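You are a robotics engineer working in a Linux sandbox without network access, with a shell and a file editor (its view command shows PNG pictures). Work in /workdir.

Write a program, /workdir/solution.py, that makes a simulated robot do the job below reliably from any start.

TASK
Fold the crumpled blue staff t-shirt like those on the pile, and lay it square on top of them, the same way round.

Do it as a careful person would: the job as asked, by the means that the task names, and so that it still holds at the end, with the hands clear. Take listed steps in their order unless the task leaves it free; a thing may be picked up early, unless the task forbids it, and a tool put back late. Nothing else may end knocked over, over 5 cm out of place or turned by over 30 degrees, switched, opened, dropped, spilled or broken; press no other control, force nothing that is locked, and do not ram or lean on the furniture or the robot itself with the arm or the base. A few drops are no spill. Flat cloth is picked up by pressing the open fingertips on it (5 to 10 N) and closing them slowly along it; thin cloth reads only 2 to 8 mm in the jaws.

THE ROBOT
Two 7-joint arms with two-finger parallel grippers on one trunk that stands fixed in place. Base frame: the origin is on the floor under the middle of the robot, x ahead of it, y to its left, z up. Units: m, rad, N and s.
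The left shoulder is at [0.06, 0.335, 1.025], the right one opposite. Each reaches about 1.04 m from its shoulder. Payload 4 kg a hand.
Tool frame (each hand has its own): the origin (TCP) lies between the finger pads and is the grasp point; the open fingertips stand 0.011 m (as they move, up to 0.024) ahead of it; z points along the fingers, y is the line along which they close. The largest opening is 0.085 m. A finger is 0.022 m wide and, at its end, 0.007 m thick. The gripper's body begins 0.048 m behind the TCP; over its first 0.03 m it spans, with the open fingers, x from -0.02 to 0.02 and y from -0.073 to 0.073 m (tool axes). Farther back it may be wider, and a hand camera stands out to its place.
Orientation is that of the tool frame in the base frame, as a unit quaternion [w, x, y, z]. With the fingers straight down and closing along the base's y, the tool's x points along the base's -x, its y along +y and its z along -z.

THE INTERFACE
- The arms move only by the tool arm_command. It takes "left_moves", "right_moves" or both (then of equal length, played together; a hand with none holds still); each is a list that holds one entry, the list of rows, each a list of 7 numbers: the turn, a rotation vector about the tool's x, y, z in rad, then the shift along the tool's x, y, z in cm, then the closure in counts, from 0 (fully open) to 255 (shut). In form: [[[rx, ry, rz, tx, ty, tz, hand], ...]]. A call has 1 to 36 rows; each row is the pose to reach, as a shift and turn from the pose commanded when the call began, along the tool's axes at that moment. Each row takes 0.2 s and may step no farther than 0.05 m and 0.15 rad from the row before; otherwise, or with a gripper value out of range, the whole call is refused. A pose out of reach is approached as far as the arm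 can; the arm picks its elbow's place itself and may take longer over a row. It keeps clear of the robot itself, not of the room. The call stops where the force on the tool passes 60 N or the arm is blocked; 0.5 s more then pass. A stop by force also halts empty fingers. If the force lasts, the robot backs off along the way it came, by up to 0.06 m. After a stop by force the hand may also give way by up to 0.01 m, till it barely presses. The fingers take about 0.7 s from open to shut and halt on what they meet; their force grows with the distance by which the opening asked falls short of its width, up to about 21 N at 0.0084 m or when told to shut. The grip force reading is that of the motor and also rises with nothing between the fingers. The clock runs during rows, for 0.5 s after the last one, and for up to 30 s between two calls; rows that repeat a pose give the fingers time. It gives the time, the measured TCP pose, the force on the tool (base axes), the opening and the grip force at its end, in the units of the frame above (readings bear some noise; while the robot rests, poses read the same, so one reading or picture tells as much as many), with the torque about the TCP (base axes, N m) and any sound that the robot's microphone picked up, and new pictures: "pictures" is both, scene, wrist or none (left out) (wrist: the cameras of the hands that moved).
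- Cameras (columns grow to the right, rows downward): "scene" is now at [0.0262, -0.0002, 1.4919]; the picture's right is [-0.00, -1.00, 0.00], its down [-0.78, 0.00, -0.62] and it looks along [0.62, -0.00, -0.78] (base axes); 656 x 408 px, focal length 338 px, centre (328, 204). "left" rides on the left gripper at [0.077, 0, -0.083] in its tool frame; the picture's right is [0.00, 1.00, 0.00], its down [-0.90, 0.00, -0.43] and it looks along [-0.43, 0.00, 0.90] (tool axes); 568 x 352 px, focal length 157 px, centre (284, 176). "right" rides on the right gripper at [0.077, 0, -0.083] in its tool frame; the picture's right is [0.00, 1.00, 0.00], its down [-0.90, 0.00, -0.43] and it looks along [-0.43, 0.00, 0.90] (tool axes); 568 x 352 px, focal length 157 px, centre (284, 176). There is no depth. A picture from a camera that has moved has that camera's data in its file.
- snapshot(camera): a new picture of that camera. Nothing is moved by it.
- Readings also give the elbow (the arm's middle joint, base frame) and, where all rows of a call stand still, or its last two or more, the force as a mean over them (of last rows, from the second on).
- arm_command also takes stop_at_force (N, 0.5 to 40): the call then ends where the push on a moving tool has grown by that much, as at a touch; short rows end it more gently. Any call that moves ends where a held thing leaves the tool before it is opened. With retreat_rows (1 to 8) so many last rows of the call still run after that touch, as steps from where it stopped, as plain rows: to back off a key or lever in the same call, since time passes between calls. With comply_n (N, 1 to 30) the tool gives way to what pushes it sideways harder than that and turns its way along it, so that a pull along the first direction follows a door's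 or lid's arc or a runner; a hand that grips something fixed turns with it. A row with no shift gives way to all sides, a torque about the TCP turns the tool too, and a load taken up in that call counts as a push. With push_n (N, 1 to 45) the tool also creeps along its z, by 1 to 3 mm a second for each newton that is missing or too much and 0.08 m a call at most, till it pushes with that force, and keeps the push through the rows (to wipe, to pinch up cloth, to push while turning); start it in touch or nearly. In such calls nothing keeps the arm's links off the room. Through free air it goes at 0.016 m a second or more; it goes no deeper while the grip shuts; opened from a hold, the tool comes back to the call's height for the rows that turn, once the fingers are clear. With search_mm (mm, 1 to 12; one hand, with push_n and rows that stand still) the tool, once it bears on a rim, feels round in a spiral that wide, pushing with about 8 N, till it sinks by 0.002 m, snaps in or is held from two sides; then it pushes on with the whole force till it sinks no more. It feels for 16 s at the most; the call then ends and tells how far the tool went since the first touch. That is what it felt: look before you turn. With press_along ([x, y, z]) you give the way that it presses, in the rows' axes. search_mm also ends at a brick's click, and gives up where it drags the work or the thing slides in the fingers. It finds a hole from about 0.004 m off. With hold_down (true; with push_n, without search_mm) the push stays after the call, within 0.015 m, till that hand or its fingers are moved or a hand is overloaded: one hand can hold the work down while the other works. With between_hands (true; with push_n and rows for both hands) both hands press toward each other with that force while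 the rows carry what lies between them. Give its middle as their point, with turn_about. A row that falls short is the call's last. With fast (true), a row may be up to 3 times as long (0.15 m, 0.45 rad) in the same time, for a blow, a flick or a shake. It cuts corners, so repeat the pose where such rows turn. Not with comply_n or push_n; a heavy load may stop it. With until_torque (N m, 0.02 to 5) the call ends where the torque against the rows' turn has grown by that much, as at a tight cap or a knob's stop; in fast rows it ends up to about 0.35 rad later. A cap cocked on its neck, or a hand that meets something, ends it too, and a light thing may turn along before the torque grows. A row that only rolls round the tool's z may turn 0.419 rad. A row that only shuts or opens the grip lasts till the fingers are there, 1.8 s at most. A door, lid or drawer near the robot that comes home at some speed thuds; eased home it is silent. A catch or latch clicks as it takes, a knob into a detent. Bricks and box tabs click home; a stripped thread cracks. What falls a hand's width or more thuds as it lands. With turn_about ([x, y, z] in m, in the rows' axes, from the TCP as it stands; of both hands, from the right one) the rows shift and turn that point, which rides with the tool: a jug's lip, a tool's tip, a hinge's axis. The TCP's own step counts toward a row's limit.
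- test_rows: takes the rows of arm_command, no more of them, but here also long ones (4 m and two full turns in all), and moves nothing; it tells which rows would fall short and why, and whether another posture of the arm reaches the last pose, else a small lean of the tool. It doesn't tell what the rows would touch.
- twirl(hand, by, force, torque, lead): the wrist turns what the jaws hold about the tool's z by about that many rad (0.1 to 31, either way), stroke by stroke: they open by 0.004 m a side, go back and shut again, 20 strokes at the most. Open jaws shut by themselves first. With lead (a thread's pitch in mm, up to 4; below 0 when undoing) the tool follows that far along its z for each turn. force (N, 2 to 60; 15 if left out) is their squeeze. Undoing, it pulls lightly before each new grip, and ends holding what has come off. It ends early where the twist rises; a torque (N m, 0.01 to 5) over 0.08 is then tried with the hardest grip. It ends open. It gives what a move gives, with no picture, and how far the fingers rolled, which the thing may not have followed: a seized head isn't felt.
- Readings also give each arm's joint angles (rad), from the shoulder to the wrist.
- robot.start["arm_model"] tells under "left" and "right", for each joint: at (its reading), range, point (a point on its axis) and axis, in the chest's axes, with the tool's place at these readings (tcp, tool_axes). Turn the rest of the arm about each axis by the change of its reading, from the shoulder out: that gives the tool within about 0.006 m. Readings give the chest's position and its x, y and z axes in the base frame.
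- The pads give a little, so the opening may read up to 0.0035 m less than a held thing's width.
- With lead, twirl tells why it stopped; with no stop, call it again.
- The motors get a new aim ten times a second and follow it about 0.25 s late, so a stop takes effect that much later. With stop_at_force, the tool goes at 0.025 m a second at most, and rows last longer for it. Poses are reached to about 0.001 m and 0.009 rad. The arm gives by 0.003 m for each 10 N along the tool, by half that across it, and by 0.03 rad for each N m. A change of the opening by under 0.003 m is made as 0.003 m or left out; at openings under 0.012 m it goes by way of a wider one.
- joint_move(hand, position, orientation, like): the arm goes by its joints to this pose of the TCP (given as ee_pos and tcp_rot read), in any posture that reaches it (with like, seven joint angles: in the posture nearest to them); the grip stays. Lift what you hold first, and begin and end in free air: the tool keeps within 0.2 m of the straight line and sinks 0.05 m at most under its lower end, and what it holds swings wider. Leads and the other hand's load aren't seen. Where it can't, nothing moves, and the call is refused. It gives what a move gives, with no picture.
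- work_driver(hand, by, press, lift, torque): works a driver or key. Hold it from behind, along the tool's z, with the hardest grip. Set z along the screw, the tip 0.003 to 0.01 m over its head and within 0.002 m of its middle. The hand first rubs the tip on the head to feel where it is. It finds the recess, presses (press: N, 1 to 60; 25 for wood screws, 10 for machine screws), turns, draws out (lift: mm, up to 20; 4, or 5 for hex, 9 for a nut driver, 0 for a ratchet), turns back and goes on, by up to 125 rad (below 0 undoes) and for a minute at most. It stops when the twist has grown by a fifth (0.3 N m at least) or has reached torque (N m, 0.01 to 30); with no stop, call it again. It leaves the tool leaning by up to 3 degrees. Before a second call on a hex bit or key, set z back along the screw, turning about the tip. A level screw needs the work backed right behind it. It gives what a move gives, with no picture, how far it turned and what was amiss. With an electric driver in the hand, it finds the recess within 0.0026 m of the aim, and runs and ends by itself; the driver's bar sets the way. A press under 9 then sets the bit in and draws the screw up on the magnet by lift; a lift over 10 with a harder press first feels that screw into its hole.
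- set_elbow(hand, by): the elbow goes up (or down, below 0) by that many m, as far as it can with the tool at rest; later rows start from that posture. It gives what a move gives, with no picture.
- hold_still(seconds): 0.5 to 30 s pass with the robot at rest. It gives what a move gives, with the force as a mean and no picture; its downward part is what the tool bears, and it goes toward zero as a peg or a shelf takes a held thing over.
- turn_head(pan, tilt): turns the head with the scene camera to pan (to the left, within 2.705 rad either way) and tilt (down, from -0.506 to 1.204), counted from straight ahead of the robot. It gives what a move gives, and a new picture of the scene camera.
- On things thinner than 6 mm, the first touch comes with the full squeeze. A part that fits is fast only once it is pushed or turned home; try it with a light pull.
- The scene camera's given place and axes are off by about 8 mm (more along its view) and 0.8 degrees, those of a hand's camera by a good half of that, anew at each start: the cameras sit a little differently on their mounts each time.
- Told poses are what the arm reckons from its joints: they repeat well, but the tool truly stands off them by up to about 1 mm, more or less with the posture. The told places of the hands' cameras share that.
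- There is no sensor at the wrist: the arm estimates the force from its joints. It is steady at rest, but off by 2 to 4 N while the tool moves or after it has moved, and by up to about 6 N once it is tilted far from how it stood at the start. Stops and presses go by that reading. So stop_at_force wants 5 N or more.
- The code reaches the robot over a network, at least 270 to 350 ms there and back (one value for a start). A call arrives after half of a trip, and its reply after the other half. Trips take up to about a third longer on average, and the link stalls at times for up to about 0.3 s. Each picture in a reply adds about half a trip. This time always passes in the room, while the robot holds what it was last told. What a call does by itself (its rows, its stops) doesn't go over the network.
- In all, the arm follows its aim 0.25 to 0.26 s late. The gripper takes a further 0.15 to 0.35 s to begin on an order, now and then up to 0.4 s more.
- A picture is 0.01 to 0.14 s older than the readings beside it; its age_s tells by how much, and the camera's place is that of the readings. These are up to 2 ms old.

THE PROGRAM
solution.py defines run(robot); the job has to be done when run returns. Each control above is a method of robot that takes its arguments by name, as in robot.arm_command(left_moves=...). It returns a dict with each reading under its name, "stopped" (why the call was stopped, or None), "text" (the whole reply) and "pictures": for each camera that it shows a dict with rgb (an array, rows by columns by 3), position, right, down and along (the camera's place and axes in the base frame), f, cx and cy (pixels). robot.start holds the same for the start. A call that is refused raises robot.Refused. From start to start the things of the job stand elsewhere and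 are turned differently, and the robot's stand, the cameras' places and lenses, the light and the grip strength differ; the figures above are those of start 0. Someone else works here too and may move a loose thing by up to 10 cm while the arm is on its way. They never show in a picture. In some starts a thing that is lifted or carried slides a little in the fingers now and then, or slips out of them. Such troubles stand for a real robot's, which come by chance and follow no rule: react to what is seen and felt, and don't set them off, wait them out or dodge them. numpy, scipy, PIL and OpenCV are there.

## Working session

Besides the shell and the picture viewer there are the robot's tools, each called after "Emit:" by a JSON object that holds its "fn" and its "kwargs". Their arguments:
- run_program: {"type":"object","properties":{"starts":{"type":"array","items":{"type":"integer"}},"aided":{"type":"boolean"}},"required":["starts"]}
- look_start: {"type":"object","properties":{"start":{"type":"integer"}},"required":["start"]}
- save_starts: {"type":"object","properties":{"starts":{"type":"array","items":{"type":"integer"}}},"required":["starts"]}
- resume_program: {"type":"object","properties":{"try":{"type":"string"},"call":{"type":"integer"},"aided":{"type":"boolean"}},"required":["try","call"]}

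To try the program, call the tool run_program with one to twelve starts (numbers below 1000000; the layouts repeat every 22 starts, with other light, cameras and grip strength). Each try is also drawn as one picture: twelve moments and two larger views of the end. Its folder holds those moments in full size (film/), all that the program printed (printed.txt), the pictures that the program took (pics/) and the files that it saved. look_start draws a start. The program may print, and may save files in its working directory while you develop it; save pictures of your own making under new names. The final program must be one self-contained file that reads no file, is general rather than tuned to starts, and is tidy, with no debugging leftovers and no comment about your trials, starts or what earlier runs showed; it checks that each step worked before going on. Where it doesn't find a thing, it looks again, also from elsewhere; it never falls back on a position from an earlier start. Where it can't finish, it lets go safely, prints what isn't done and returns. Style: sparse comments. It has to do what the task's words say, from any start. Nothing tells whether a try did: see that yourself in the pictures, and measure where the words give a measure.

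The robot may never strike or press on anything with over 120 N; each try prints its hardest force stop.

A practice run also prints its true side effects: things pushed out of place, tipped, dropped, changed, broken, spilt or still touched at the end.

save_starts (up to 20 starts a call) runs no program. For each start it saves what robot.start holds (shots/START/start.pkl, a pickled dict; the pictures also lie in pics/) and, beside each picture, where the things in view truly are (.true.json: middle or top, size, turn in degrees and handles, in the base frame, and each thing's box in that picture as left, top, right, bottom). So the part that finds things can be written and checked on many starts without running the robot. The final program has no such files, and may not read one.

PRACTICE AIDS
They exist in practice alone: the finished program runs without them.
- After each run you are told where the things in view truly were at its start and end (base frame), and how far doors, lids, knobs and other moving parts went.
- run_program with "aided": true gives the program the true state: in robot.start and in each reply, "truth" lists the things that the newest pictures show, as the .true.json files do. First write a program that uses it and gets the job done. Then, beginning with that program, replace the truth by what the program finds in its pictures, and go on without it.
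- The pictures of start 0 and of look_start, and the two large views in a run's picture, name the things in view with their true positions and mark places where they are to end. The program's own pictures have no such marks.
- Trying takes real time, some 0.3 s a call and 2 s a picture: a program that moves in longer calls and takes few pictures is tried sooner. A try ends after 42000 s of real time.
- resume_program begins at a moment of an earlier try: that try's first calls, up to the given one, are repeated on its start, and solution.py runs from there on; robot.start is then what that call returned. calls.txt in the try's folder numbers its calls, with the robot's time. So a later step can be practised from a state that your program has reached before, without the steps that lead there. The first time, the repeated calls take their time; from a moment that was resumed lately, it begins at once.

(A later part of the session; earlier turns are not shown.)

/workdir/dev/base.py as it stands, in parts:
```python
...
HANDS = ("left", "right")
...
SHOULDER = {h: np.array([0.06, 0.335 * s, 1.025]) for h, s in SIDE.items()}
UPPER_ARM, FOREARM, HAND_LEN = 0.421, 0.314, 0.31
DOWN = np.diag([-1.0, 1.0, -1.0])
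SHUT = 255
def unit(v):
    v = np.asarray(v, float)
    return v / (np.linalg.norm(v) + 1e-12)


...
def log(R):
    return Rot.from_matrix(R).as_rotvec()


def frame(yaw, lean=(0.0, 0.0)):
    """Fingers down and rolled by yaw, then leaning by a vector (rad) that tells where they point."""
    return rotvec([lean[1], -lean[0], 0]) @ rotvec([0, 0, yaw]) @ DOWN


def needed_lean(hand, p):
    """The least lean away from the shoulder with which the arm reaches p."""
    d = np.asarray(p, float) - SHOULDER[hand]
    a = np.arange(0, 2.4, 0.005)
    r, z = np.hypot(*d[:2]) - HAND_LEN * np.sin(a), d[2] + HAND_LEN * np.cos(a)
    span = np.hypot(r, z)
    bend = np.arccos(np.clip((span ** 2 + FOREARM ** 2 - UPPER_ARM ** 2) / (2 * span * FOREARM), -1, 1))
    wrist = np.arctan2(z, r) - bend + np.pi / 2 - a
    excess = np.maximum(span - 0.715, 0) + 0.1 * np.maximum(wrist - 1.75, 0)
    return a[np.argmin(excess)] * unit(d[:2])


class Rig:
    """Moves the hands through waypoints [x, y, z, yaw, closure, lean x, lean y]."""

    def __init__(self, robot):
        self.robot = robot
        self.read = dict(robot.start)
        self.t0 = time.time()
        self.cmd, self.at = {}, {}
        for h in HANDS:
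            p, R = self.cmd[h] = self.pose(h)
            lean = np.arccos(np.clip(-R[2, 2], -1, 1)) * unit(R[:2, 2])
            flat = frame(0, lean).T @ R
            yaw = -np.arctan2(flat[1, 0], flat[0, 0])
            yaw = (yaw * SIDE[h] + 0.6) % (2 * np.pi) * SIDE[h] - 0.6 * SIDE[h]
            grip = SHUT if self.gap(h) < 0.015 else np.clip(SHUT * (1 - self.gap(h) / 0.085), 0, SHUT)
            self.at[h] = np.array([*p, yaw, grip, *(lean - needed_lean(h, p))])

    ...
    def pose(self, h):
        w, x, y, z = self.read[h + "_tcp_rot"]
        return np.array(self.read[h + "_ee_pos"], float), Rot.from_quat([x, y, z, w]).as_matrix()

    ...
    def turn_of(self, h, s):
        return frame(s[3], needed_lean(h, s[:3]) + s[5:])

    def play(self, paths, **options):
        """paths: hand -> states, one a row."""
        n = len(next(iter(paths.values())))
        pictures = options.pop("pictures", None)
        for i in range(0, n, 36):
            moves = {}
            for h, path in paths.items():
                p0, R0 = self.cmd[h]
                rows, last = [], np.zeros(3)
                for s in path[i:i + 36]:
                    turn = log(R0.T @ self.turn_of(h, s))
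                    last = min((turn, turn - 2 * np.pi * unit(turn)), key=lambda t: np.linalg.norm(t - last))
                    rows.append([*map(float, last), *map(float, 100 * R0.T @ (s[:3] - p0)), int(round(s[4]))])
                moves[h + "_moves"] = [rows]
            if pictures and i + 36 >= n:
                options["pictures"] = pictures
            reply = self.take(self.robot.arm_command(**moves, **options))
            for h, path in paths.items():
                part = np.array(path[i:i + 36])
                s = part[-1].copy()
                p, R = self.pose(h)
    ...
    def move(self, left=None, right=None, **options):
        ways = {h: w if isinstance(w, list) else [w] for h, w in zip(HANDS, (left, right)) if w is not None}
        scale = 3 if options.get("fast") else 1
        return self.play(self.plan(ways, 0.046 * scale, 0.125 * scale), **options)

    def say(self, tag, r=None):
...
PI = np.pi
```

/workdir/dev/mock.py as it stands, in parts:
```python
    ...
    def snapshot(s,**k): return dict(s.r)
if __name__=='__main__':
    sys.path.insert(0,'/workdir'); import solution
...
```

View /workdir/pics/t.png

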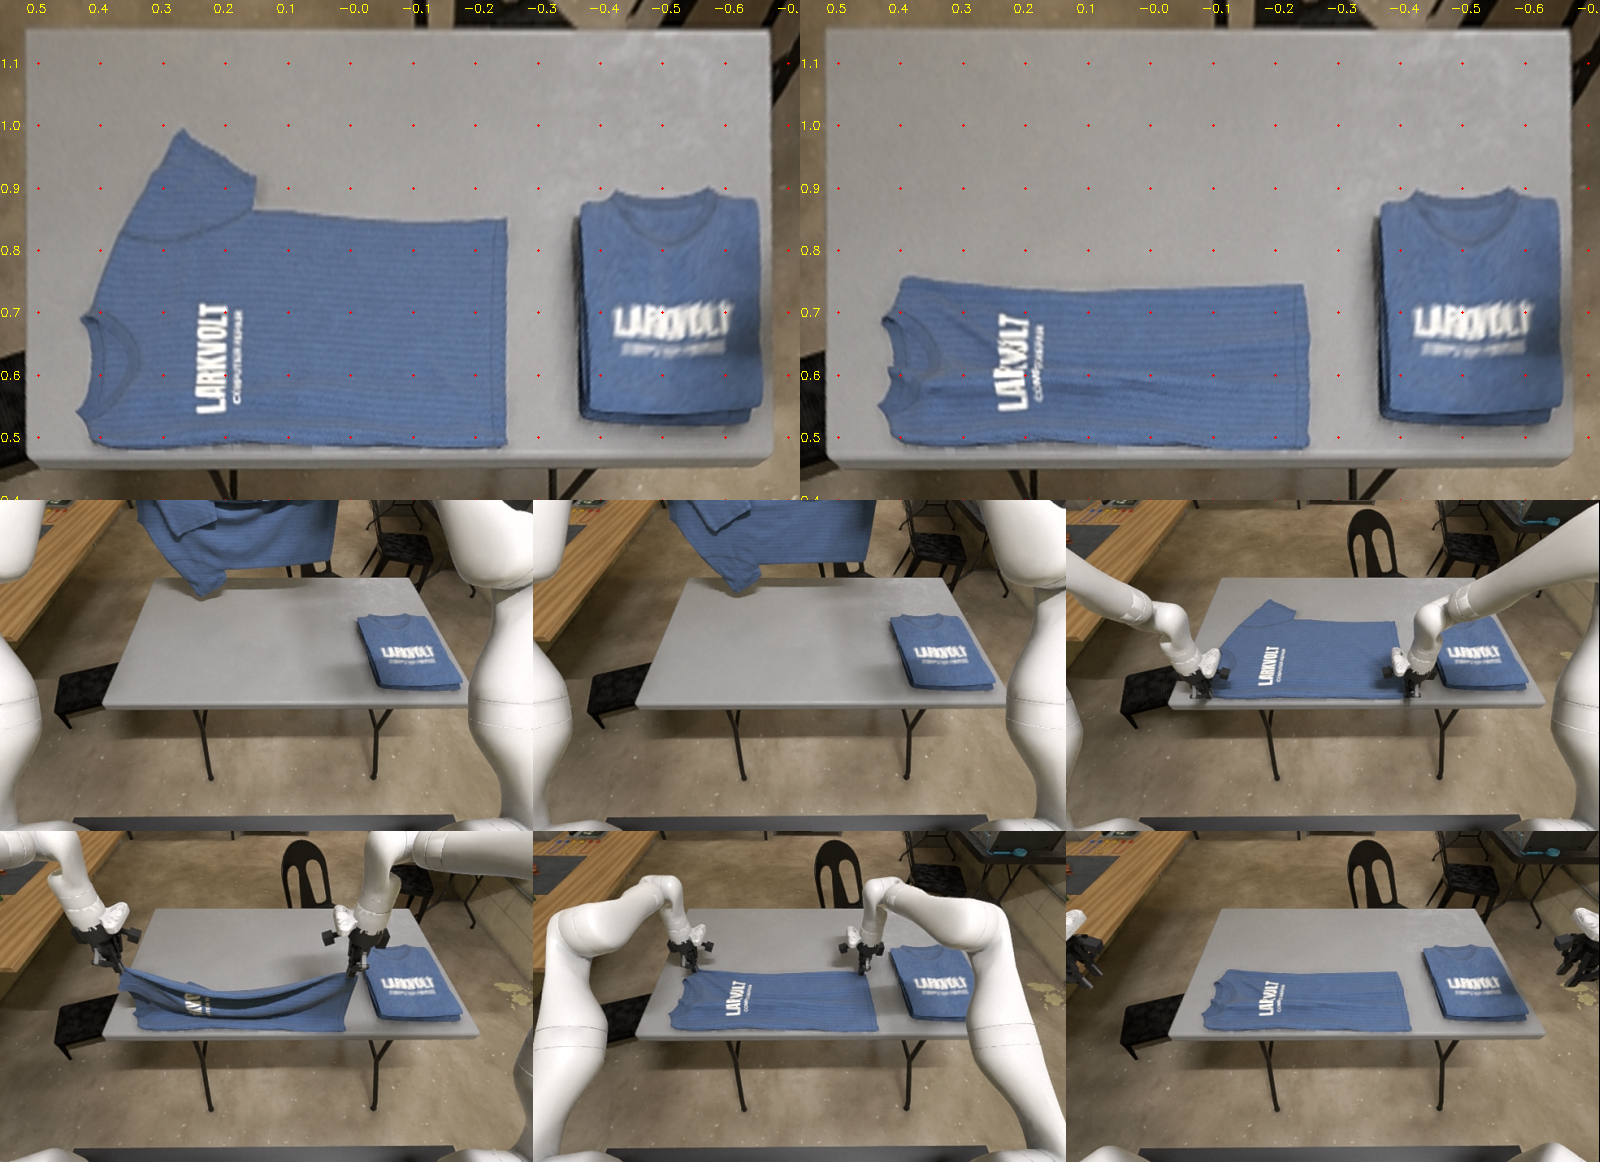

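```bash
cd /workdir/dev
cat > chain.py <<'E'
import numpy as np
def hand_path(rows,p0,T,dt,smooth=0.2):
    t=np.arange(0,T,dt); tk=np.arange(len(rows)+1)*0.2
    P=np.vstack([p0,rows]); a=np.stack([np.interp(t,tk,P[:,i]) for i in (0,1)],1)
    n=max(1,int(smooth/dt/2))
    for _ in range(2):
        a=np.vstack([np.repeat(a[:1],n-1,0),a]); a=np.stack([np.convolve(a[:,i],np.ones(n)/n,'valid') for i in (0,1)],1)
    return a
def sim(paths,L=0.37,N=16,dt=0.002,damp=0.3,drag=0.0,mu=0.6,floor=0.782,bend=0.02,keep=25):
    # paths: B x T x 2
    B=len(paths); l=L/N
    x=paths[:,0][:,None,:]+np.stack([np.zeros(N+1),-np.arange(N+1)*l],1)[None]; v=np.zeros_like(x)
    w=np.ones(N+1); w[0]=0; out=[]
    damp=np.broadcast_to(damp,(B,))[:,None,None]; drag=np.broadcast_to(drag,(B,))[:,None,None]
    EI=9.81*bend**3
    for k in range(paths.shape[1]):
        d2=x[:,2:]-2*x[:,1:-1]+x[:,:-2]; f=np.zeros_like(x); f[:,2:]-=d2; f[:,1:-1]+=2*d2; f[:,:-2]-=d2
        v+=dt*(np.array([0,-9.81])+f*EI/l**4-damp*v-drag*v*np.linalg.norm(v,axis=2,keepdims=True))
        p=x+v*dt; p[:,0]=paths[:,k]
        for it in range(6):
            for s in (0,1):
                i=np.arange(s,N,2); d=p[:,i+1]-p[:,i]; n=np.linalg.norm(d,axis=2,keepdims=True); c=d*(1-l/n)/(w[i]+w[i+1])[None,:,None]
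                p[:,i]+=c*w[i][None,:,None]; p[:,i+1]-=c*w[i+1][None,:,None]
        pen=np.maximum(floor-p[...,1],0); p[...,1]+=pen; dx=p[...,0]-x[...,0]; p[...,0]-=np.sign(dx)*np.minimum(abs(dx),mu*pen)
        v=(p-x)/dt; x=p
        if k%keep==0: out.append(x.copy())
    return np.array(out)
if __name__=='__main__':
    import itertools,cv2
    cases=[];paths=[];dr=[]
    for n,D,hold,zs,(bx,bz) in itertools.product((2,3,4),(0.22,0.3),(0,1),(1.17,),((0.0,0.07),(0.04,0.07),(0.04,0.11),(0.08,0.07),(0.08,0.11))):
        if D/n>0.149: continue
        xe=0.74; rows=[[xe-D+D*(i+1)/n,zs] for i in range(n)]+[[xe,zs]]*hold
        rows+=[[xe-bx,zs-bz],[xe-2*bx,zs-2*bz]]
        a=np.array(rows[-1]); b=np.array([0.54,0.815]); m=int(np.ceil(np.linalg.norm(a-b)/0.1)); rows+=[list(a+(b-a)*(i+1)/m) for i in range(m)]
        for drag,sm in ((0,0.2),(2,0.2),(0,0.4),(2,0.4)):
            paths.append(hand_path(np.array(rows),[xe-D,zs],3.0,0.002,sm)); dr.append(drag)
        cases.append((n,D,hold,bx,bz))
    o=sim(np.array(paths),drag=np.array(dr))
    for i,c in enumerate(cases):
        s=o[:,4*i:4*i+4]
        print(c,'max',np.round(s[:,:,-1,0].max(0),2),'end',np.round(s[-1,:,-1,0],3))
E
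time python3 chain.py
```

```text
(2, 0.22, 0, 0.0, 0.07) max [0.84 0.76 0.81 0.75] end [0.804 0.761 0.81  0.715]
(2, 0.22, 0, 0.04, 0.07) max [0.87 0.78 0.83 0.75] end [0.837 0.756 0.793 0.75 ]
(2, 0.22, 0, 0.04, 0.11) max [0.8  0.72 0.76 0.7 ] end [0.796 0.714 0.762 0.702]
(2, 0.22, 0, 0.08, 0.07) max [0.89 0.8  0.86 0.76] end [0.73  0.758 0.735 0.723]
(2, 0.22, 0, 0.08, 0.11) max [0.83 0.73 0.78 0.71] end [0.823 0.729 0.739 0.697]
(2, 0.22, 1, 0.0, 0.07) max [0.98 0.91 0.95 0.89] end [0.881 0.899 0.88  0.89 ]
(2, 0.22, 1, 0.04, 0.07) max [0.97 0.91 0.94 0.89] end [0.767 0.822 0.776 0.824]
(2, 0.22, 1, 0.04, 0.11) max [0.98 0.91 0.95 0.9 ] end [0.879 0.897 0.876 0.889]
(2, 0.22, 1, 0.08, 0.07) max [0.96 0.9  0.94 0.88] end [0.651 0.729 0.667 0.737]
(2, 0.22, 1, 0.08, 0.11) max [0.97 0.91 0.94 0.89] end [0.784 0.818 0.785 0.821]
(3, 0.22, 0, 0.0, 0.07) max [0.84 0.78 0.82 0.77] end [0.807 0.76  0.81  0.765]
(3, 0.22, 0, 0.04, 0.07) max [0.86 0.79 0.83 0.77] end [0.818 0.774 0.78  0.748]
(3, 0.22, 0, 0.04, 0.11) max [0.83 0.78 0.8  0.75] end [0.81  0.763 0.799 0.749]
(3, 0.22, 0, 0.08, 0.07) max [0.88 0.8  0.86 0.78] end [0.697 0.744 0.714 0.71 ]
(3, 0.22, 0, 0.08, 0.11) max [0.83 0.77 0.8  0.75] end [0.763 0.74  0.768 0.738]
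(3, 0.22, 1, 0.0, 0.07) max [0.9  0.87 0.88 0.85] end [0.843 0.855 0.841 0.842]
(3, 0.22, 1, 0.04, 0.07) max [0.89 0.87 0.88 0.85] end [0.779 0.814 0.786 0.814]
(3, 0.22, 1, 0.04, 0.11) max [0.9  0.87 0.89 0.87] end [0.856 0.872 0.856 0.866]
(3, 0.22, 1, 0.08, 0.07) max [0.89 0.86 0.88 0.85] end [0.684 0.733 0.693 0.74 ]
(3, 0.22, 1, 0.08, 0.11) max [0.9  0.87 0.88 0.86] end [0.786 0.816 0.789 0.82 ]
(3, 0.3, 0, 0.0, 0.07) max [0.92 0.8  0.89 0.78] end [0.901 0.796 0.855 0.762]
(3, 0.3, 0, 0.04, 0.07) max [0.93 0.81 0.92 0.79] end [0.798 0.788 0.806 0.749]
(3, 0.3, 0, 0.04, 0.11) max [0.89 0.77 0.85 0.75] end [0.847 0.765 0.804 0.751]
(3, 0.3, 0, 0.08, 0.07) max [0.92 0.87 0.9  0.8 ] end [0.687 0.745 0.708 0.753]
(3, 0.3, 0, 0.08, 0.11) max [0.92 0.79 0.91 0.76] end [0.796 0.765 0.801 0.737]
(3, 0.3, 1, 0.0, 0.07) max [0.95 0.9  0.93 0.88] end [0.836 0.871 0.838 0.865]
(3, 0.3, 1, 0.04, 0.07) max [0.94 0.9  0.92 0.88] end [0.762 0.812 0.769 0.815]
(3, 0.3, 1, 0.04, 0.11) max [0.95 0.91 0.93 0.89] end [0.854 0.883 0.857 0.875]
(3, 0.3, 1, 0.08, 0.07) max [0.94 0.89 0.92 0.88] end [0.667 0.73  0.675 0.735]
(3, 0.3, 1, 0.08, 0.11) max [0.95 0.9  0.93 0.88] end [0.778 0.817 0.781 0.818]
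(4, 0.22, 0, 0.0, 0.07) max [0.81 0.78 0.8  0.77] end [0.804 0.781 0.799 0.762]
(4, 0.22, 0, 0.04, 0.07) max [0.81 0.78 0.8  0.78] end [0.781 0.781 0.782 0.76 ]
(4, 0.22, 0, 0.04, 0.11) max [0.81 0.78 0.8  0.77] end [0.793 0.775 0.788 0.765]
(4, 0.22, 0, 0.08, 0.07) max [0.81 0.79 0.8  0.78] end [0.728 0.755 0.739 0.715]
(4, 0.22, 0, 0.08, 0.11) max [0.81 0.78 0.8  0.77] end [0.77  0.744 0.775 0.746]
(4, 0.22, 1, 0.0, 0.07) max [0.82 0.81 0.81 0.8 ] end [0.795 0.799 0.795 0.798]
(4, 0.22, 1, 0.04, 0.07) max [0.82 0.81 0.81 0.8 ] end [0.792 0.8   0.792 0.799]
(4, 0.22, 1, 0.04, 0.11) max [0.82 0.83 0.82 0.8 ] end [0.812 0.834 0.817 0.791]
(4, 0.22, 1, 0.08, 0.07) max [0.82 0.81 0.81 0.8 ] end [0.73  0.747 0.735 0.753]
(4, 0.22, 1, 0.08, 0.11) max [0.82 0.81 0.81 0.8 ] end [0.792 0.798 0.794 0.78 ]
(4, 0.3, 0, 0.0, 0.07) max [0.83 0.79 0.83 0.78] end [0.833 0.788 0.832 0.761]
(4, 0.3, 0, 0.04, 0.07) max [0.84 0.79 0.83 0.78] end [0.817 0.784 0.824 0.781]
(4, 0.3, 0, 0.04, 0.11) max [0.84 0.78 0.82 0.77] end [0.835 0.784 0.805 0.762]
(4, 0.3, 0, 0.08, 0.07) max [0.85 0.8  0.84 0.79] end [0.702 0.748 0.722 0.711]
(4, 0.3, 0, 0.08, 0.11) max [0.83 0.78 0.82 0.77] end [0.766 0.742 0.772 0.744]
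(4, 0.3, 1, 0.0, 0.07) max [0.84 0.84 0.84 0.82] end [0.807 0.806 0.804 0.809]
(4, 0.3, 1, 0.04, 0.07) max [0.84 0.83 0.83 0.82] end [0.795 0.816 0.789 0.809]
(4, 0.3, 1, 0.04, 0.11) max [0.84 0.85 0.84 0.82] end [0.83  0.842 0.825 0.814]
(4, 0.3, 1, 0.08, 0.07) max [0.84 0.83 0.83 0.82] end [0.721 0.743 0.724 0.747]
(4, 0.3, 1, 0.08, 0.11) max [0.84 0.84 0.84 0.82] end [0.803 0.814 0.8   0.811]
real	0m2.042s
user	0m2.123s
sys	0m0.016s
```

```bash
cd /workdir/dev; cat > chain2.py <<'E'
from chain import *
import itertools,cv2
cases=[];paths=[];dr=[]
V=((0,0.2,1.0),(1.0,0.2,1.0),(0,0.4,1.0),(1.0,0.4,1.0),(0.3,0.3,1.15))
xe=0.75
for fw,hold,drop in itertools.product(([.1,.1],[.1,.1,.1],[.12,.12],[.05,.12,.12],[-.07,-.07,-.04,.09,.09,.0],[-.08,-.08,0,.09,.09],[-.06,-.06,-.06,.1,.1],[-.07,-.07,.07,.07,.07],[-.07,-.07,-.07,.07,.07,.07]),(0,1),
        ([(0,.13),(.03,.1)],[(0,.07),(0.0,.14)],[(0,.10),(.05,.1)],[(0,.03),(0.0,.14),(0.05,0.05)])):
    x=xe-sum(fw); p0=[x,1.18]; rows=[]
    for d in fw: x+=d; rows.append([x,1.18])
    rows+=[[xe,1.18]]*hold
    for bx,bz in drop: rows.append([rows[-1][0]-bx,rows[-1][1]-bz])
    a=np.array(rows[-1]); b=np.array([0.58,0.815]); m=3; rows+=[list(a+(b-a)*(i+1)/m) for i in range(m)]
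    for drag,sm,ts in V:
        h=hand_path(np.array(rows),p0,3.4,0.002,sm); h=h[(np.arange(len(h))/ts).astype(int)]
        paths.append(h); dr.append(drag)
    cases.append((fw,hold,drop))
o=sim(np.array(paths),drag=np.array(dr)); K=len(V)
sc=o[-1,:,-1,0].reshape(-1,K); mx=o[:,:,-1,0].max(0).reshape(-1,K)
order=np.argsort(-sc.min(1))
for i in order[:12]: print(cases[i],np.round(mx[i],2),np.round(sc[i],3))
im=np.full((400,1500,3),255,np.uint8)
for j,i in enumerate(order[:3]):
    for t in range(0,len(o),2):
        pts=(o[t,i*K+4]-[0.35,1.25])*[700,-700]+[j*500,0]; cv2.polylines(im,[pts.astype(np.int32)],False,(255-t*3,0,t*3),1,cv2.LINE_AA)
cv2.imwrite('../pics/t.png',im)
E
time python3 chain2.py
```

```text
([0.05, 0.12, 0.12], 0, [(0, 0.03), (0.0, 0.14), (0.05, 0.05)]) [1.01 0.97 0.98 0.95 0.94] [0.931 0.941 0.935 0.94  0.931]
([0.12, 0.12], 1, [(0, 0.13), (0.03, 0.1)]) [1.02 0.98 0.99 0.95 0.96] [0.942 0.938 0.943 0.943 0.921]
([0.1, 0.1], 1, [(0, 0.13), (0.03, 0.1)]) [0.99 0.95 0.96 0.93 0.93] [0.939 0.941 0.944 0.924 0.917]
([0.05, 0.12, 0.12], 1, [(0, 0.13), (0.03, 0.1)]) [1.01 0.97 0.98 0.95 0.94] [0.943 0.939 0.941 0.941 0.912]
([-0.06, -0.06, -0.06, 0.1, 0.1], 1, [(0, 0.13), (0.03, 0.1)]) [1.06 1.   1.03 0.97 0.98] [0.931 0.939 0.927 0.941 0.907]
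([-0.07, -0.07, -0.04, 0.09, 0.09, 0.0], 0, [(0, 0.13), (0.03, 0.1)]) [1.06 0.99 1.03 0.97 0.97] [0.93  0.939 0.928 0.942 0.904]
([-0.06, -0.06, -0.06, 0.1, 0.1], 0, [(0, 0.03), (0.0, 0.14), (0.05, 0.05)]) [1.04 0.99 1.02 0.97 0.98] [0.899 0.942 0.907 0.943 0.918]
([-0.08, -0.08, 0, 0.09, 0.09], 0, [(0, 0.03), (0.0, 0.14), (0.05, 0.05)]) [1.06 0.99 1.03 0.97 0.97] [0.897 0.94  0.909 0.94  0.92 ]
([-0.08, -0.08, 0, 0.09, 0.09], 1, [(0, 0.13), (0.03, 0.1)]) [1.06 1.   1.03 0.97 0.97] [0.93  0.939 0.928 0.942 0.896]
([-0.07, -0.07, 0.07, 0.07, 0.07], 0, [(0, 0.03), (0.0, 0.14), (0.05, 0.05)]) [1.02 0.97 1.   0.95 0.93] [0.918 0.942 0.921 0.932 0.894]
([0.1, 0.1, 0.1], 0, [(0, 0.03), (0.0, 0.14), (0.05, 0.05)]) [0.97 0.94 0.95 0.91 0.9 ] [0.929 0.943 0.921 0.897 0.892]
([-0.07, -0.07, -0.07, 0.07, 0.07, 0.07], 0, [(0, 0.07), (0.0, 0.14)]) [0.98 0.93 0.98 0.91 0.91] [0.936 0.891 0.941 0.894 0.902]
real	0m5.490s
user	0m4.809s
sys	0m0.106s
```

View /workdir/pics/t.png

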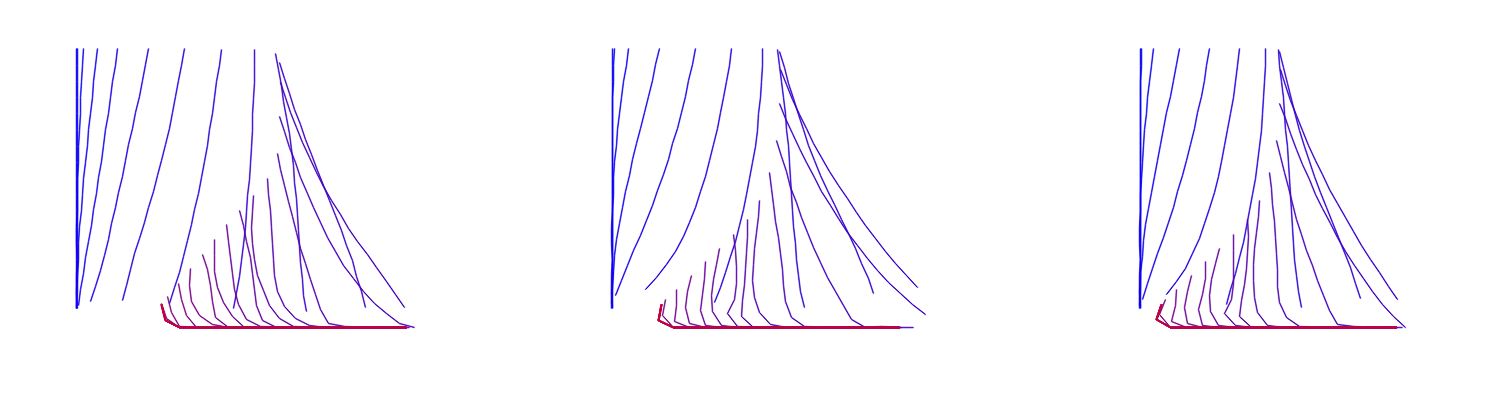

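```bash
cd /workdir; python3 - <<'E'
s=open('dev/base.py').read()
a=s.index('def needed_lean'); b=s.index('class Rig')
s=s[:a]+'''def reachable_lean(hand, p, lean):
    """The given lean, plus the least lean away from the shoulder with which the arm reaches p."""
    d = np.asarray(p, float) - SHOULDER[hand]
    leans = np.asarray(lean) + np.outer(np.arange(0, 2.4, 0.004), unit(d[:2]))
    a = np.linalg.norm(leans, axis=1)
    along = np.c_[leans * np.sinc(a / np.pi)[:, None], -np.cos(a)]
    wrist = d - (HAND_LEN + TIP) * along
    span, flat = np.linalg.norm(wrist, axis=1), np.linalg.norm(wrist[:, :2], axis=1)
    rise = np.arctan2(wrist[:, 2], flat) - np.arccos(np.clip((span ** 2 + FOREARM ** 2 - UPPER_ARM ** 2) / (2 * span * FOREARM), -1, 1))
    forearm = np.c_[wrist[:, :2] * (np.cos(rise) / flat)[:, None], np.sin(rise)]
    bend = np.arccos(np.clip((forearm * along).sum(1), -1, 1))
    return leans[np.argmin(np.maximum(span - 0.715, 0) + 0.1 * np.maximum(bend - 1.75, 0))]


'''+s[b:]
s=s.replace("DOWN = np.diag","TIP = 0.016\nDOWN = np.diag")
s=s.replace("*(lean - needed_lean(h, p))])","*lean])")
s=s.replace("frame(s[3], needed_lean(h, s[:3]) + s[5:])","frame(s[3], reachable_lean(h, s[:3], s[5:]))")
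s=s.replace('''        return np.array(self.read[h + "_ee_pos"], float), Rot.from_quat([x, y, z, w]).as_matrix()''','''        R = Rot.from_quat([x, y, z, w]).as_matrix()
        return np.array(self.read[h + "_ee_pos"]) + TIP * R[:, 2], R''')
s=s.replace('''                    turn = log(R0.T @ self.turn_of(h, s))
''','''                    R = self.turn_of(h, s)
                    turn, shift = log(R0.T @ R), R0.T @ (s[:3] - p0 - TIP * (R[:, 2] - R0[:, 2]))
''').replace("*map(float, 100 * R0.T @ (s[:3] - p0))","*map(float, 100 * shift)")
open('dev/base.py','w').write(s)
E
cat > dev/e7.py <<'E'

def run(robot):
    g = Rig(robot)
    Y = {'left': -0.378, 'right': -0.63}
    g.move(left=dict(p=[0.5, 0.05, 1.0], yaw=PI, lean=[0.43, 0]), right=dict(p=[0.75, 0.05, 1.0], yaw=-PI, lean=[0.43, 0]))
    g.say('cross')
    g.move(left=dict(p=[0.47, 0.2, 1.15]), right=dict(p=[0.72, 0.2, 1.15]), pictures='scene')
    g.say('up')
    g.move(left=[dict(p=[0.52, -0.05, 1.18], yaw=0.75 * PI), dict(p=[0.56, Y['left'], 1.18], yaw=PI / 2)],
           right=[dict(p=[0.70, -0.23, 1.18], yaw=-1.25 * PI), dict(p=[0.56, Y['right'], 1.18], yaw=-1.5 * PI)], pictures='scene')
    g.say('turned')
    for xe, dx, L in ((0.76, 0.1, 0.0), (0.76, 0.1, 0.9), (0.76, 0.1, 1.15), (0.72, 0.12, 0.0), (0.72, 0.12, 0.9)):
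        lean = {'left': L * unit([1, -1.1]), 'right': [0.5, 0]}
        g.move(**{h: dict(p=[xe - 2 * dx, Y[h], 1.2], lean=lean[h]) for h in HANDS})
        pts = [(xe - dx, 1.2), (xe, 1.2), (xe, 1.2), (xe, 1.07), (xe - 0.03, 0.97), (xe - 0.08, 0.92)]
        paths = {h: [np.r_[x, Y[h], z, g.at[h][3:]] for x, z in pts] for h in HANDS}
        t = g.read['clock']
        print(np.round([np.linalg.norm(reachable_lean('left', s[:3], s[5:])) for s in [g.at['left']] + paths['left']], 2), np.round(g.read['left_joint angles'], 2))
        g.play(paths, fast=True)
        print(xe, dx, L, 'took', round(g.read['clock'] - t, 2), np.round(g.read['left_joint angles'], 2))
        g.say('swing')
    print(g.read['text'][-600:])
E
cat dev/base.py dev/e7.py > solution.py; python3 dev/mock.py 0 2>&1| grep -v "^   " | grep -i "refus\|error\|^\[0\|^\[1"
```

```text
[0.92 1.11 1.41 1.41 1.2  1.   0.83] [ 0.01  0.29 -0.58  1.44  0.16  1.46  2.55]
[0.93 1.12 1.41 1.41 1.2  1.   0.9 ] [ 0.01  0.29 -0.58  1.44  0.16  1.46  2.55]
[1.15 1.15 1.41 1.41 1.2  1.15 1.15] [ 0.01  0.29 -0.58  1.44  0.16  1.46  2.55]
[0.81 0.99 1.27 1.27 1.07 0.89 0.73] [ 0.01  0.29 -0.58  1.44  0.16  1.46  2.55]
[0.9  1.   1.27 1.27 1.07 0.9  0.9 ] [ 0.01  0.29 -0.58  1.44  0.16  1.46  2.55]
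```

Emit:
{"fn": "run_program", "kwargs": {"starts": [0]}}

```text
start 0: the program ran to its end; ended at 47 s after 13 calls; force stops 0; side effects: none; picture: runs/009_start0/film.png
truly, at the start (base frame, m): blue staff t-shirt middle [0.627, 0.056, 0.761], its own corners (two of the hem, then the upper outer ends) [[0.542, -0.045, 0.742], [0.545, -0.078, 0.742], [0.507, 0.159, 0.742], [0.59, 0.282, 0.747]], the middle of its top edge [0.721, 0.218, 0.745], 27% lying open
truly, at the end (base frame, m): blue staff t-shirt middle [0.627, 0.056, 0.761], its own corners (two of the hem, then the upper outer ends) [[0.542, -0.045, 0.742], [0.545, -0.078, 0.742], [0.507, 0.159, 0.742], [0.59, 0.282, 0.747]], the middle of its top edge [0.721, 0.218, 0.745], 27% lying open; folded blue t-shirt middle [0.71, -0.504, 0.769], turned -89.0 degrees; folded blue t-shirt middle [0.716, -0.512, 0.749], turned -91.0 degrees
ap=0.0852 gf=0.1
   r p=[0.75, 0.05, 1.001] F=[-0.8, 0.0, 2.3] gap=0.0852 gf=0.1
[up] t=7.8 real=4 
   l p=[0.47, 0.2, 1.15] F=[1.6, 1.2, -0.1] gap=0.0852 gf=0.1
   r p=[0.72, 0.199, 1.149] F=[1.1, -1.5, 0.2] gap=0.0852 gf=0.0
[turned] t=13.7 real=8 
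   l p=[0.56, -0.378, 1.18] F=[1.1, 2.5, 2.9] gap=0.0852 gf=0.1
   r p=[0.56, -0.631, 1.18] F=[0.2, 1.1, 0.1] gap=0.0852 gf=0.1
[0.92 1.11 1.41 1.41 1.2  1.   0.83] [ 0.86  0.83 -0.39  0.5   0.38  0.92  0.5 ]
0.76 0.1 0.0 took 4.3 [ 0.78  1.2  -0.32  0.54  0.41  0.6   0.56]
[swing] t=19.7 real=11 
   l p=[0.679, -0.377, 0.914] F=[0.8, 4.3, 1.4] gap=0.0852 gf=0.2
   r p=[0.682, -0.63, 0.92] F=[-1.5, 0.0, 0.7] gap=0.0852 gf=0.0
[0.93 1.12 1.41 1.41 1.2  1.   0.9 ] [ 0.93  0.82 -0.32  0.5   0.48  0.93  0.44]
0.76 0.1 0.9 took 3.2 [ 0.77  1.16 -0.3   0.69  0.53  0.44  0.43]
[swing] t=26.2 real=15 
   l p=[0.681, -0.377, 0.919] F=[2.2, 2.9, -2.2] gap=0.0852 gf=0.0
   r p=[0.682, -0.63, 0.921] F=[-0.4, 0.0, 0.8] gap=0.0852 gf=0.0
[1.15 1.15 1.41 1.41 1.2  1.15 1.15] [ 0.98  0.66 -0.09  0.98  0.58  0.4   0.16]
0.76 0.1 1.15 took 4.1 [ 0.93  1.1   0.18  1.02  0.39 -0.14  0.19]
[swing] t=32.7 real=18 
   l p=[0.679, -0.378, 0.918] F=[4.0, 4.8, 1.4] gap=0.0852 gf=0.0
   r p=[0.682, -0.629, 0.92] F=[-0.3, -0.2, 0.3] gap=0.0852 gf=0.1
[0.81 0.99 1.27 1.27 1.07 0.89 0.73] [ 1.    0.76 -0.15  0.52  0.14  1.07  0.5 ]
0.72 0.12 0.0 took 4.2 [ 0.85  1.16 -0.14  0.5   0.16  0.75  0.64]
[swing] t=40.0 real=22 
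   l p=[0.641, -0.378, 0.921] F=[2.4, 3.3, 1.1] gap=0.0852 gf=0.1
   r p=[0.641, -0.63, 0.92] F=[-0.5, -1.5, 0.4] gap=0.0852 gf=0.0
[0.9  1.   1.27 1.27 1.07 0.9  0.9 ] [ 1.12  0.68 -0.01  0.72  0.3   0.88  0.36]
0.72 0.12 0.9 took 3.5 [ 0.89  1.05 -0.03  0.87  0.24  0.32  0.49]
[swing] t=46.7 real=25 
   l p=[0.64, -0.379, 0.921] F=[-0.5, 2.2, 1.3] gap=0.0852 gf=0.1
   r p=[0.641, -0.63, 0.92] F=[-1.0, -0.4, -0.7] gap=0.0852 gf=0.1
491, 1.2319]
right_ee_pos: [0.6328, -0.6297, 0.9344]
right_tcp_rot: [0.175, -0.684, 0.685, -0.177]
right_force: [-1.0, -0.4, -0.7]
right_wrist_torque: [0.04, -0.18, 0.0]
right_finger_gap: 0.0852
right_gripper_force: 0.1
right_joint angles: [-0.576, 0.628, 0.07, 1.475, -0.527, 0.684, -0.595]
right_elbow: [0.265, -0.469, 1.3649]
left joints allow a turn about the tool's z of: [2.967, -4.363]
right joints allow a turn about the tool's z of: [2.793, -4.712]
chest position: [-0.0001, -0.0, 1.0248]
chest axes: [[1.0, -0.0001, 0.0], [0.0001, 1.0, 0.0], [0.0, 0.0, 1.0]]
head pan, tilt: [-0.002, 0.897]
```

```bash
cd /workdir; ls; ls dev runs; cat dev/base.py
```

```text
dev
pics
runs
shots
solution.py
start0
dev:
base.py
chain.py
chain2.py
e1.py
e2.py
e3.py
e4.py
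e5.py
e6.py
e7.py
mock.py
mont.py
show.py
vis.py

runs:
002_start1
003_start0
004_start0
005_start0
005_start1
005_start2
006_start0
006_start1
007_start0
008_start0
009_start0
import time
import numpy as np
import cv2
from scipy.spatial.transform import Rotation as Rot

HANDS = ("left", "right")
SIDE = {"left": 1, "right": -1}
SHOULDER = {h: np.array([0.06, 0.335 * s, 1.025]) for h, s in SIDE.items()}
UPPER_ARM, FOREARM, HAND_LEN = 0.421, 0.314, 0.31
TIP = 0.016
DOWN = np.diag([-1.0, 1.0, -1.0])
SHUT = 255


def unit(v):
    v = np.asarray(v, float)
    return v / (np.linalg.norm(v) + 1e-12)


def rotvec(v):
    return Rot.from_rotvec(v).as_matrix()


def log(R):
    return Rot.from_matrix(R).as_rotvec()


def frame(yaw, lean=(0.0, 0.0)):
    """Fingers down and rolled by yaw, then leaning by a vector (rad) that tells where they point."""
    return rotvec([lean[1], -lean[0], 0]) @ rotvec([0, 0, yaw]) @ DOWN


def reachable_lean(hand, p, lean):
    """The given lean, plus the least lean away from the shoulder with which the arm reaches p."""
    d = np.asarray(p, float) - SHOULDER[hand]
    leans = np.asarray(lean) + np.outer(np.arange(0, 2.4, 0.004), unit(d[:2]))
    a = np.linalg.norm(leans, axis=1)
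    along = np.c_[leans * np.sinc(a / np.pi)[:, None], -np.cos(a)]
    wrist = d - (HAND_LEN + TIP) * along
    span, flat = np.linalg.norm(wrist, axis=1), np.linalg.norm(wrist[:, :2], axis=1)
    rise = np.arctan2(wrist[:, 2], flat) - np.arccos(np.clip((span ** 2 + FOREARM ** 2 - UPPER_ARM ** 2) / (2 * span * FOREARM), -1, 1))
    forearm = np.c_[wrist[:, :2] * (np.cos(rise) / flat)[:, None], np.sin(rise)]
    bend = np.arccos(np.clip((forearm * along).sum(1), -1, 1))
    return leans[np.argmin(np.maximum(span - 0.715, 0) + 0.1 * np.maximum(bend - 1.75, 0))]


class Rig:
    """Moves the hands through waypoints [x, y, z, yaw, closure, lean x, lean y]."""

    def __init__(self, robot):
        self.robot = robot
        self.read = dict(robot.start)
        self.t0 = time.time()
        self.cmd, self.at = {}, {}
        for h in HANDS:
            p, R = self.cmd[h] = self.pose(h)
            lean = np.arccos(np.clip(-R[2, 2], -1, 1)) * unit(R[:2, 2])
            flat = frame(0, lean).T @ R
            yaw = -np.arctan2(flat[1, 0], flat[0, 0])
            yaw = (yaw * SIDE[h] + 0.6) % (2 * np.pi) * SIDE[h] - 0.6 * SIDE[h]
            grip = SHUT if self.gap(h) < 0.015 else np.clip(SHUT * (1 - self.gap(h) / 0.085), 0, SHUT)
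            self.at[h] = np.array([*p, yaw, grip, *lean])

    def take(self, reply):
        self.read.update(reply)
        return reply

    def pose(self, h):
        w, x, y, z = self.read[h + "_tcp_rot"]
        R = Rot.from_quat([x, y, z, w]).as_matrix()
        return np.array(self.read[h + "_ee_pos"]) + TIP * R[:, 2], R

    def gap(self, h):
        return self.read[h + "_finger_gap"]

    def force(self, h):
        return np.array(self.read[h + "_force"], float)

    def turn_of(self, h, s):
        return frame(s[3], reachable_lean(h, s[:3], s[5:]))

    def play(self, paths, **options):
        """paths: hand -> states, one a row."""
        n = len(next(iter(paths.values())))
        pictures = options.pop("pictures", None)
        for i in range(0, n, 36):
            moves = {}
            for h, path in paths.items():
                p0, R0 = self.cmd[h]
                rows, last = [], np.zeros(3)
                for s in path[i:i + 36]:
                    R = self.turn_of(h, s)
                    turn, shift = log(R0.T @ R), R0.T @ (s[:3] - p0 - TIP * (R[:, 2] - R0[:, 2]))
                    last = min((turn, turn - 2 * np.pi * unit(turn)), key=lambda t: np.linalg.norm(t - last))
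                    rows.append([*map(float, last), *map(float, 100 * shift), int(round(s[4]))])
                moves[h + "_moves"] = [rows]
            if pictures and i + 36 >= n:
                options["pictures"] = pictures
            reply = self.take(self.robot.arm_command(**moves, **options))
            for h, path in paths.items():
                part = np.array(path[i:i + 36])
                s = part[-1].copy()
                p, R = self.pose(h)
                aim = self.turn_of(h, s)
                if reply["stopped"] or "push_n" in options or np.linalg.norm(p - s[:3]) > 0.008 or np.linalg.norm(log(aim.T @ R)) > 0.04:
                    if reply["stopped"]:
                        s = part[::-1][np.argmin(np.linalg.norm(part[::-1, :3] - p, axis=1))].copy()
                    s[:3] = p
                    self.cmd[h] = p, (R if np.linalg.norm(log(self.turn_of(h, s).T @ R)) > 0.02 else self.turn_of(h, s))
                else:
                    self.cmd[h] = s[:3].copy(), aim
                self.at[h] = s
            if reply["stopped"]:
                break
        return reply

    def plan(self, ways, step=0.047, turn=0.135):
        """Rows through the legs of both hands in step. A leg is a dict with p, dp, z, yaw, grip, lean, rows, step."""
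        at = {h: self.at[h].copy() for h in ways}
        paths = {h: [] for h in ways}
        for k in range(max(map(len, ways.values()))):
            to, least, pace = {}, 1, step
            for h, way in ways.items():
                leg, s = way[k] if k < len(way) else {}, at[h].copy()
                if "p" in leg:
                    s[:len(leg["p"])] = leg["p"]
                s[:3] += leg.get("dp", 0)
                s[2], s[3], s[4] = leg.get("z", s[2]), leg.get("yaw", s[3]), leg.get("grip", s[4])
                s[5:] = leg.get("lean", s[5:])
                to[h], least, pace = s, max(least, leg.get("rows", 1)), min(pace, leg.get("step", pace))
            u = np.linspace(0, 1, 41)
            cost = np.full(40, 1e-6)
            for h in ways:
                line = at[h] + np.outer(u, to[h] - at[h])
                turns = Rot.from_matrix([self.turn_of(h, s) for s in line])
                cost = np.maximum.reduce([cost, np.linalg.norm(np.diff(line[:, :3], axis=0), axis=1) / pace,
                                          (turns[:-1].inv() * turns[1:]).magnitude() / turn])
            total = np.r_[0, np.cumsum(cost)]
            n = max(least, int(np.ceil(total[-1] - 1e-3)))
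            for f in np.interp(np.arange(1, n + 1) / n, total / total[-1], u):
                for h in ways:
                    paths[h].append(at[h] + f * (to[h] - at[h]))
            at = to
        return paths

    def move(self, left=None, right=None, **options):
        ways = {h: w if isinstance(w, list) else [w] for h, w in zip(HANDS, (left, right)) if w is not None}
        scale = 3 if options.get("fast") else 1
        return self.play(self.plan(ways, 0.046 * scale, 0.125 * scale), **options)

    def say(self, tag, r=None):
        s = f"[{tag}] t={self.read['clock']:.1f} real={time.time() - self.t0:.0f} {(self.read['stopped'] or '')[:70]}"
        for h in HANDS:
            s += f"\n   {h[0]} p={np.round(self.pose(h)[0], 3).tolist()} F={np.round(self.force(h), 1).tolist()} gap={self.gap(h):.4f} gf={self.read[h + '_gripper_force']}"
        for t in self.read.get('truth', []):
            if 'staff' in t['name']:
                s += f"\n   own={t.get('own_corners')} neck={t.get('neck')} open={t.get('lies_open')} top={t.get('top_z')}"
        print(s)


def shirt(g):
    return [t for t in g.read['truth'] if 'staff' in t['name']][0]


def own(g):
    return np.array(shirt(g)['own_corners'])


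def pinch(g, z=0.765, open_=130, pictures=None, **spots):
    g.move(**{h: [dict(p=[*xy, z + 0.06], yaw=yaw, grip=open_), dict(z=z, step=0.035)] for h, (xy, yaw) in spots.items()})
    g.move(**{h: dict(grip=SHUT, rows=5) for h in spots}, push_n=7, **({'pictures': pictures} if pictures else {}))
    g.say('pinch')


def which(robot):
    xs = [(0.4334, 0.1536), (0.4855, 0.2454), (0.4849, 0.2454), (0.4115, 0.205), (0.4947, 0.2246), (0.5061, 0.1962)]
    return int(np.argmin([np.linalg.norm(np.array(robot.start['left_ee_pos'][:2]) - x) for x in xs]))

PI = np.pi
```

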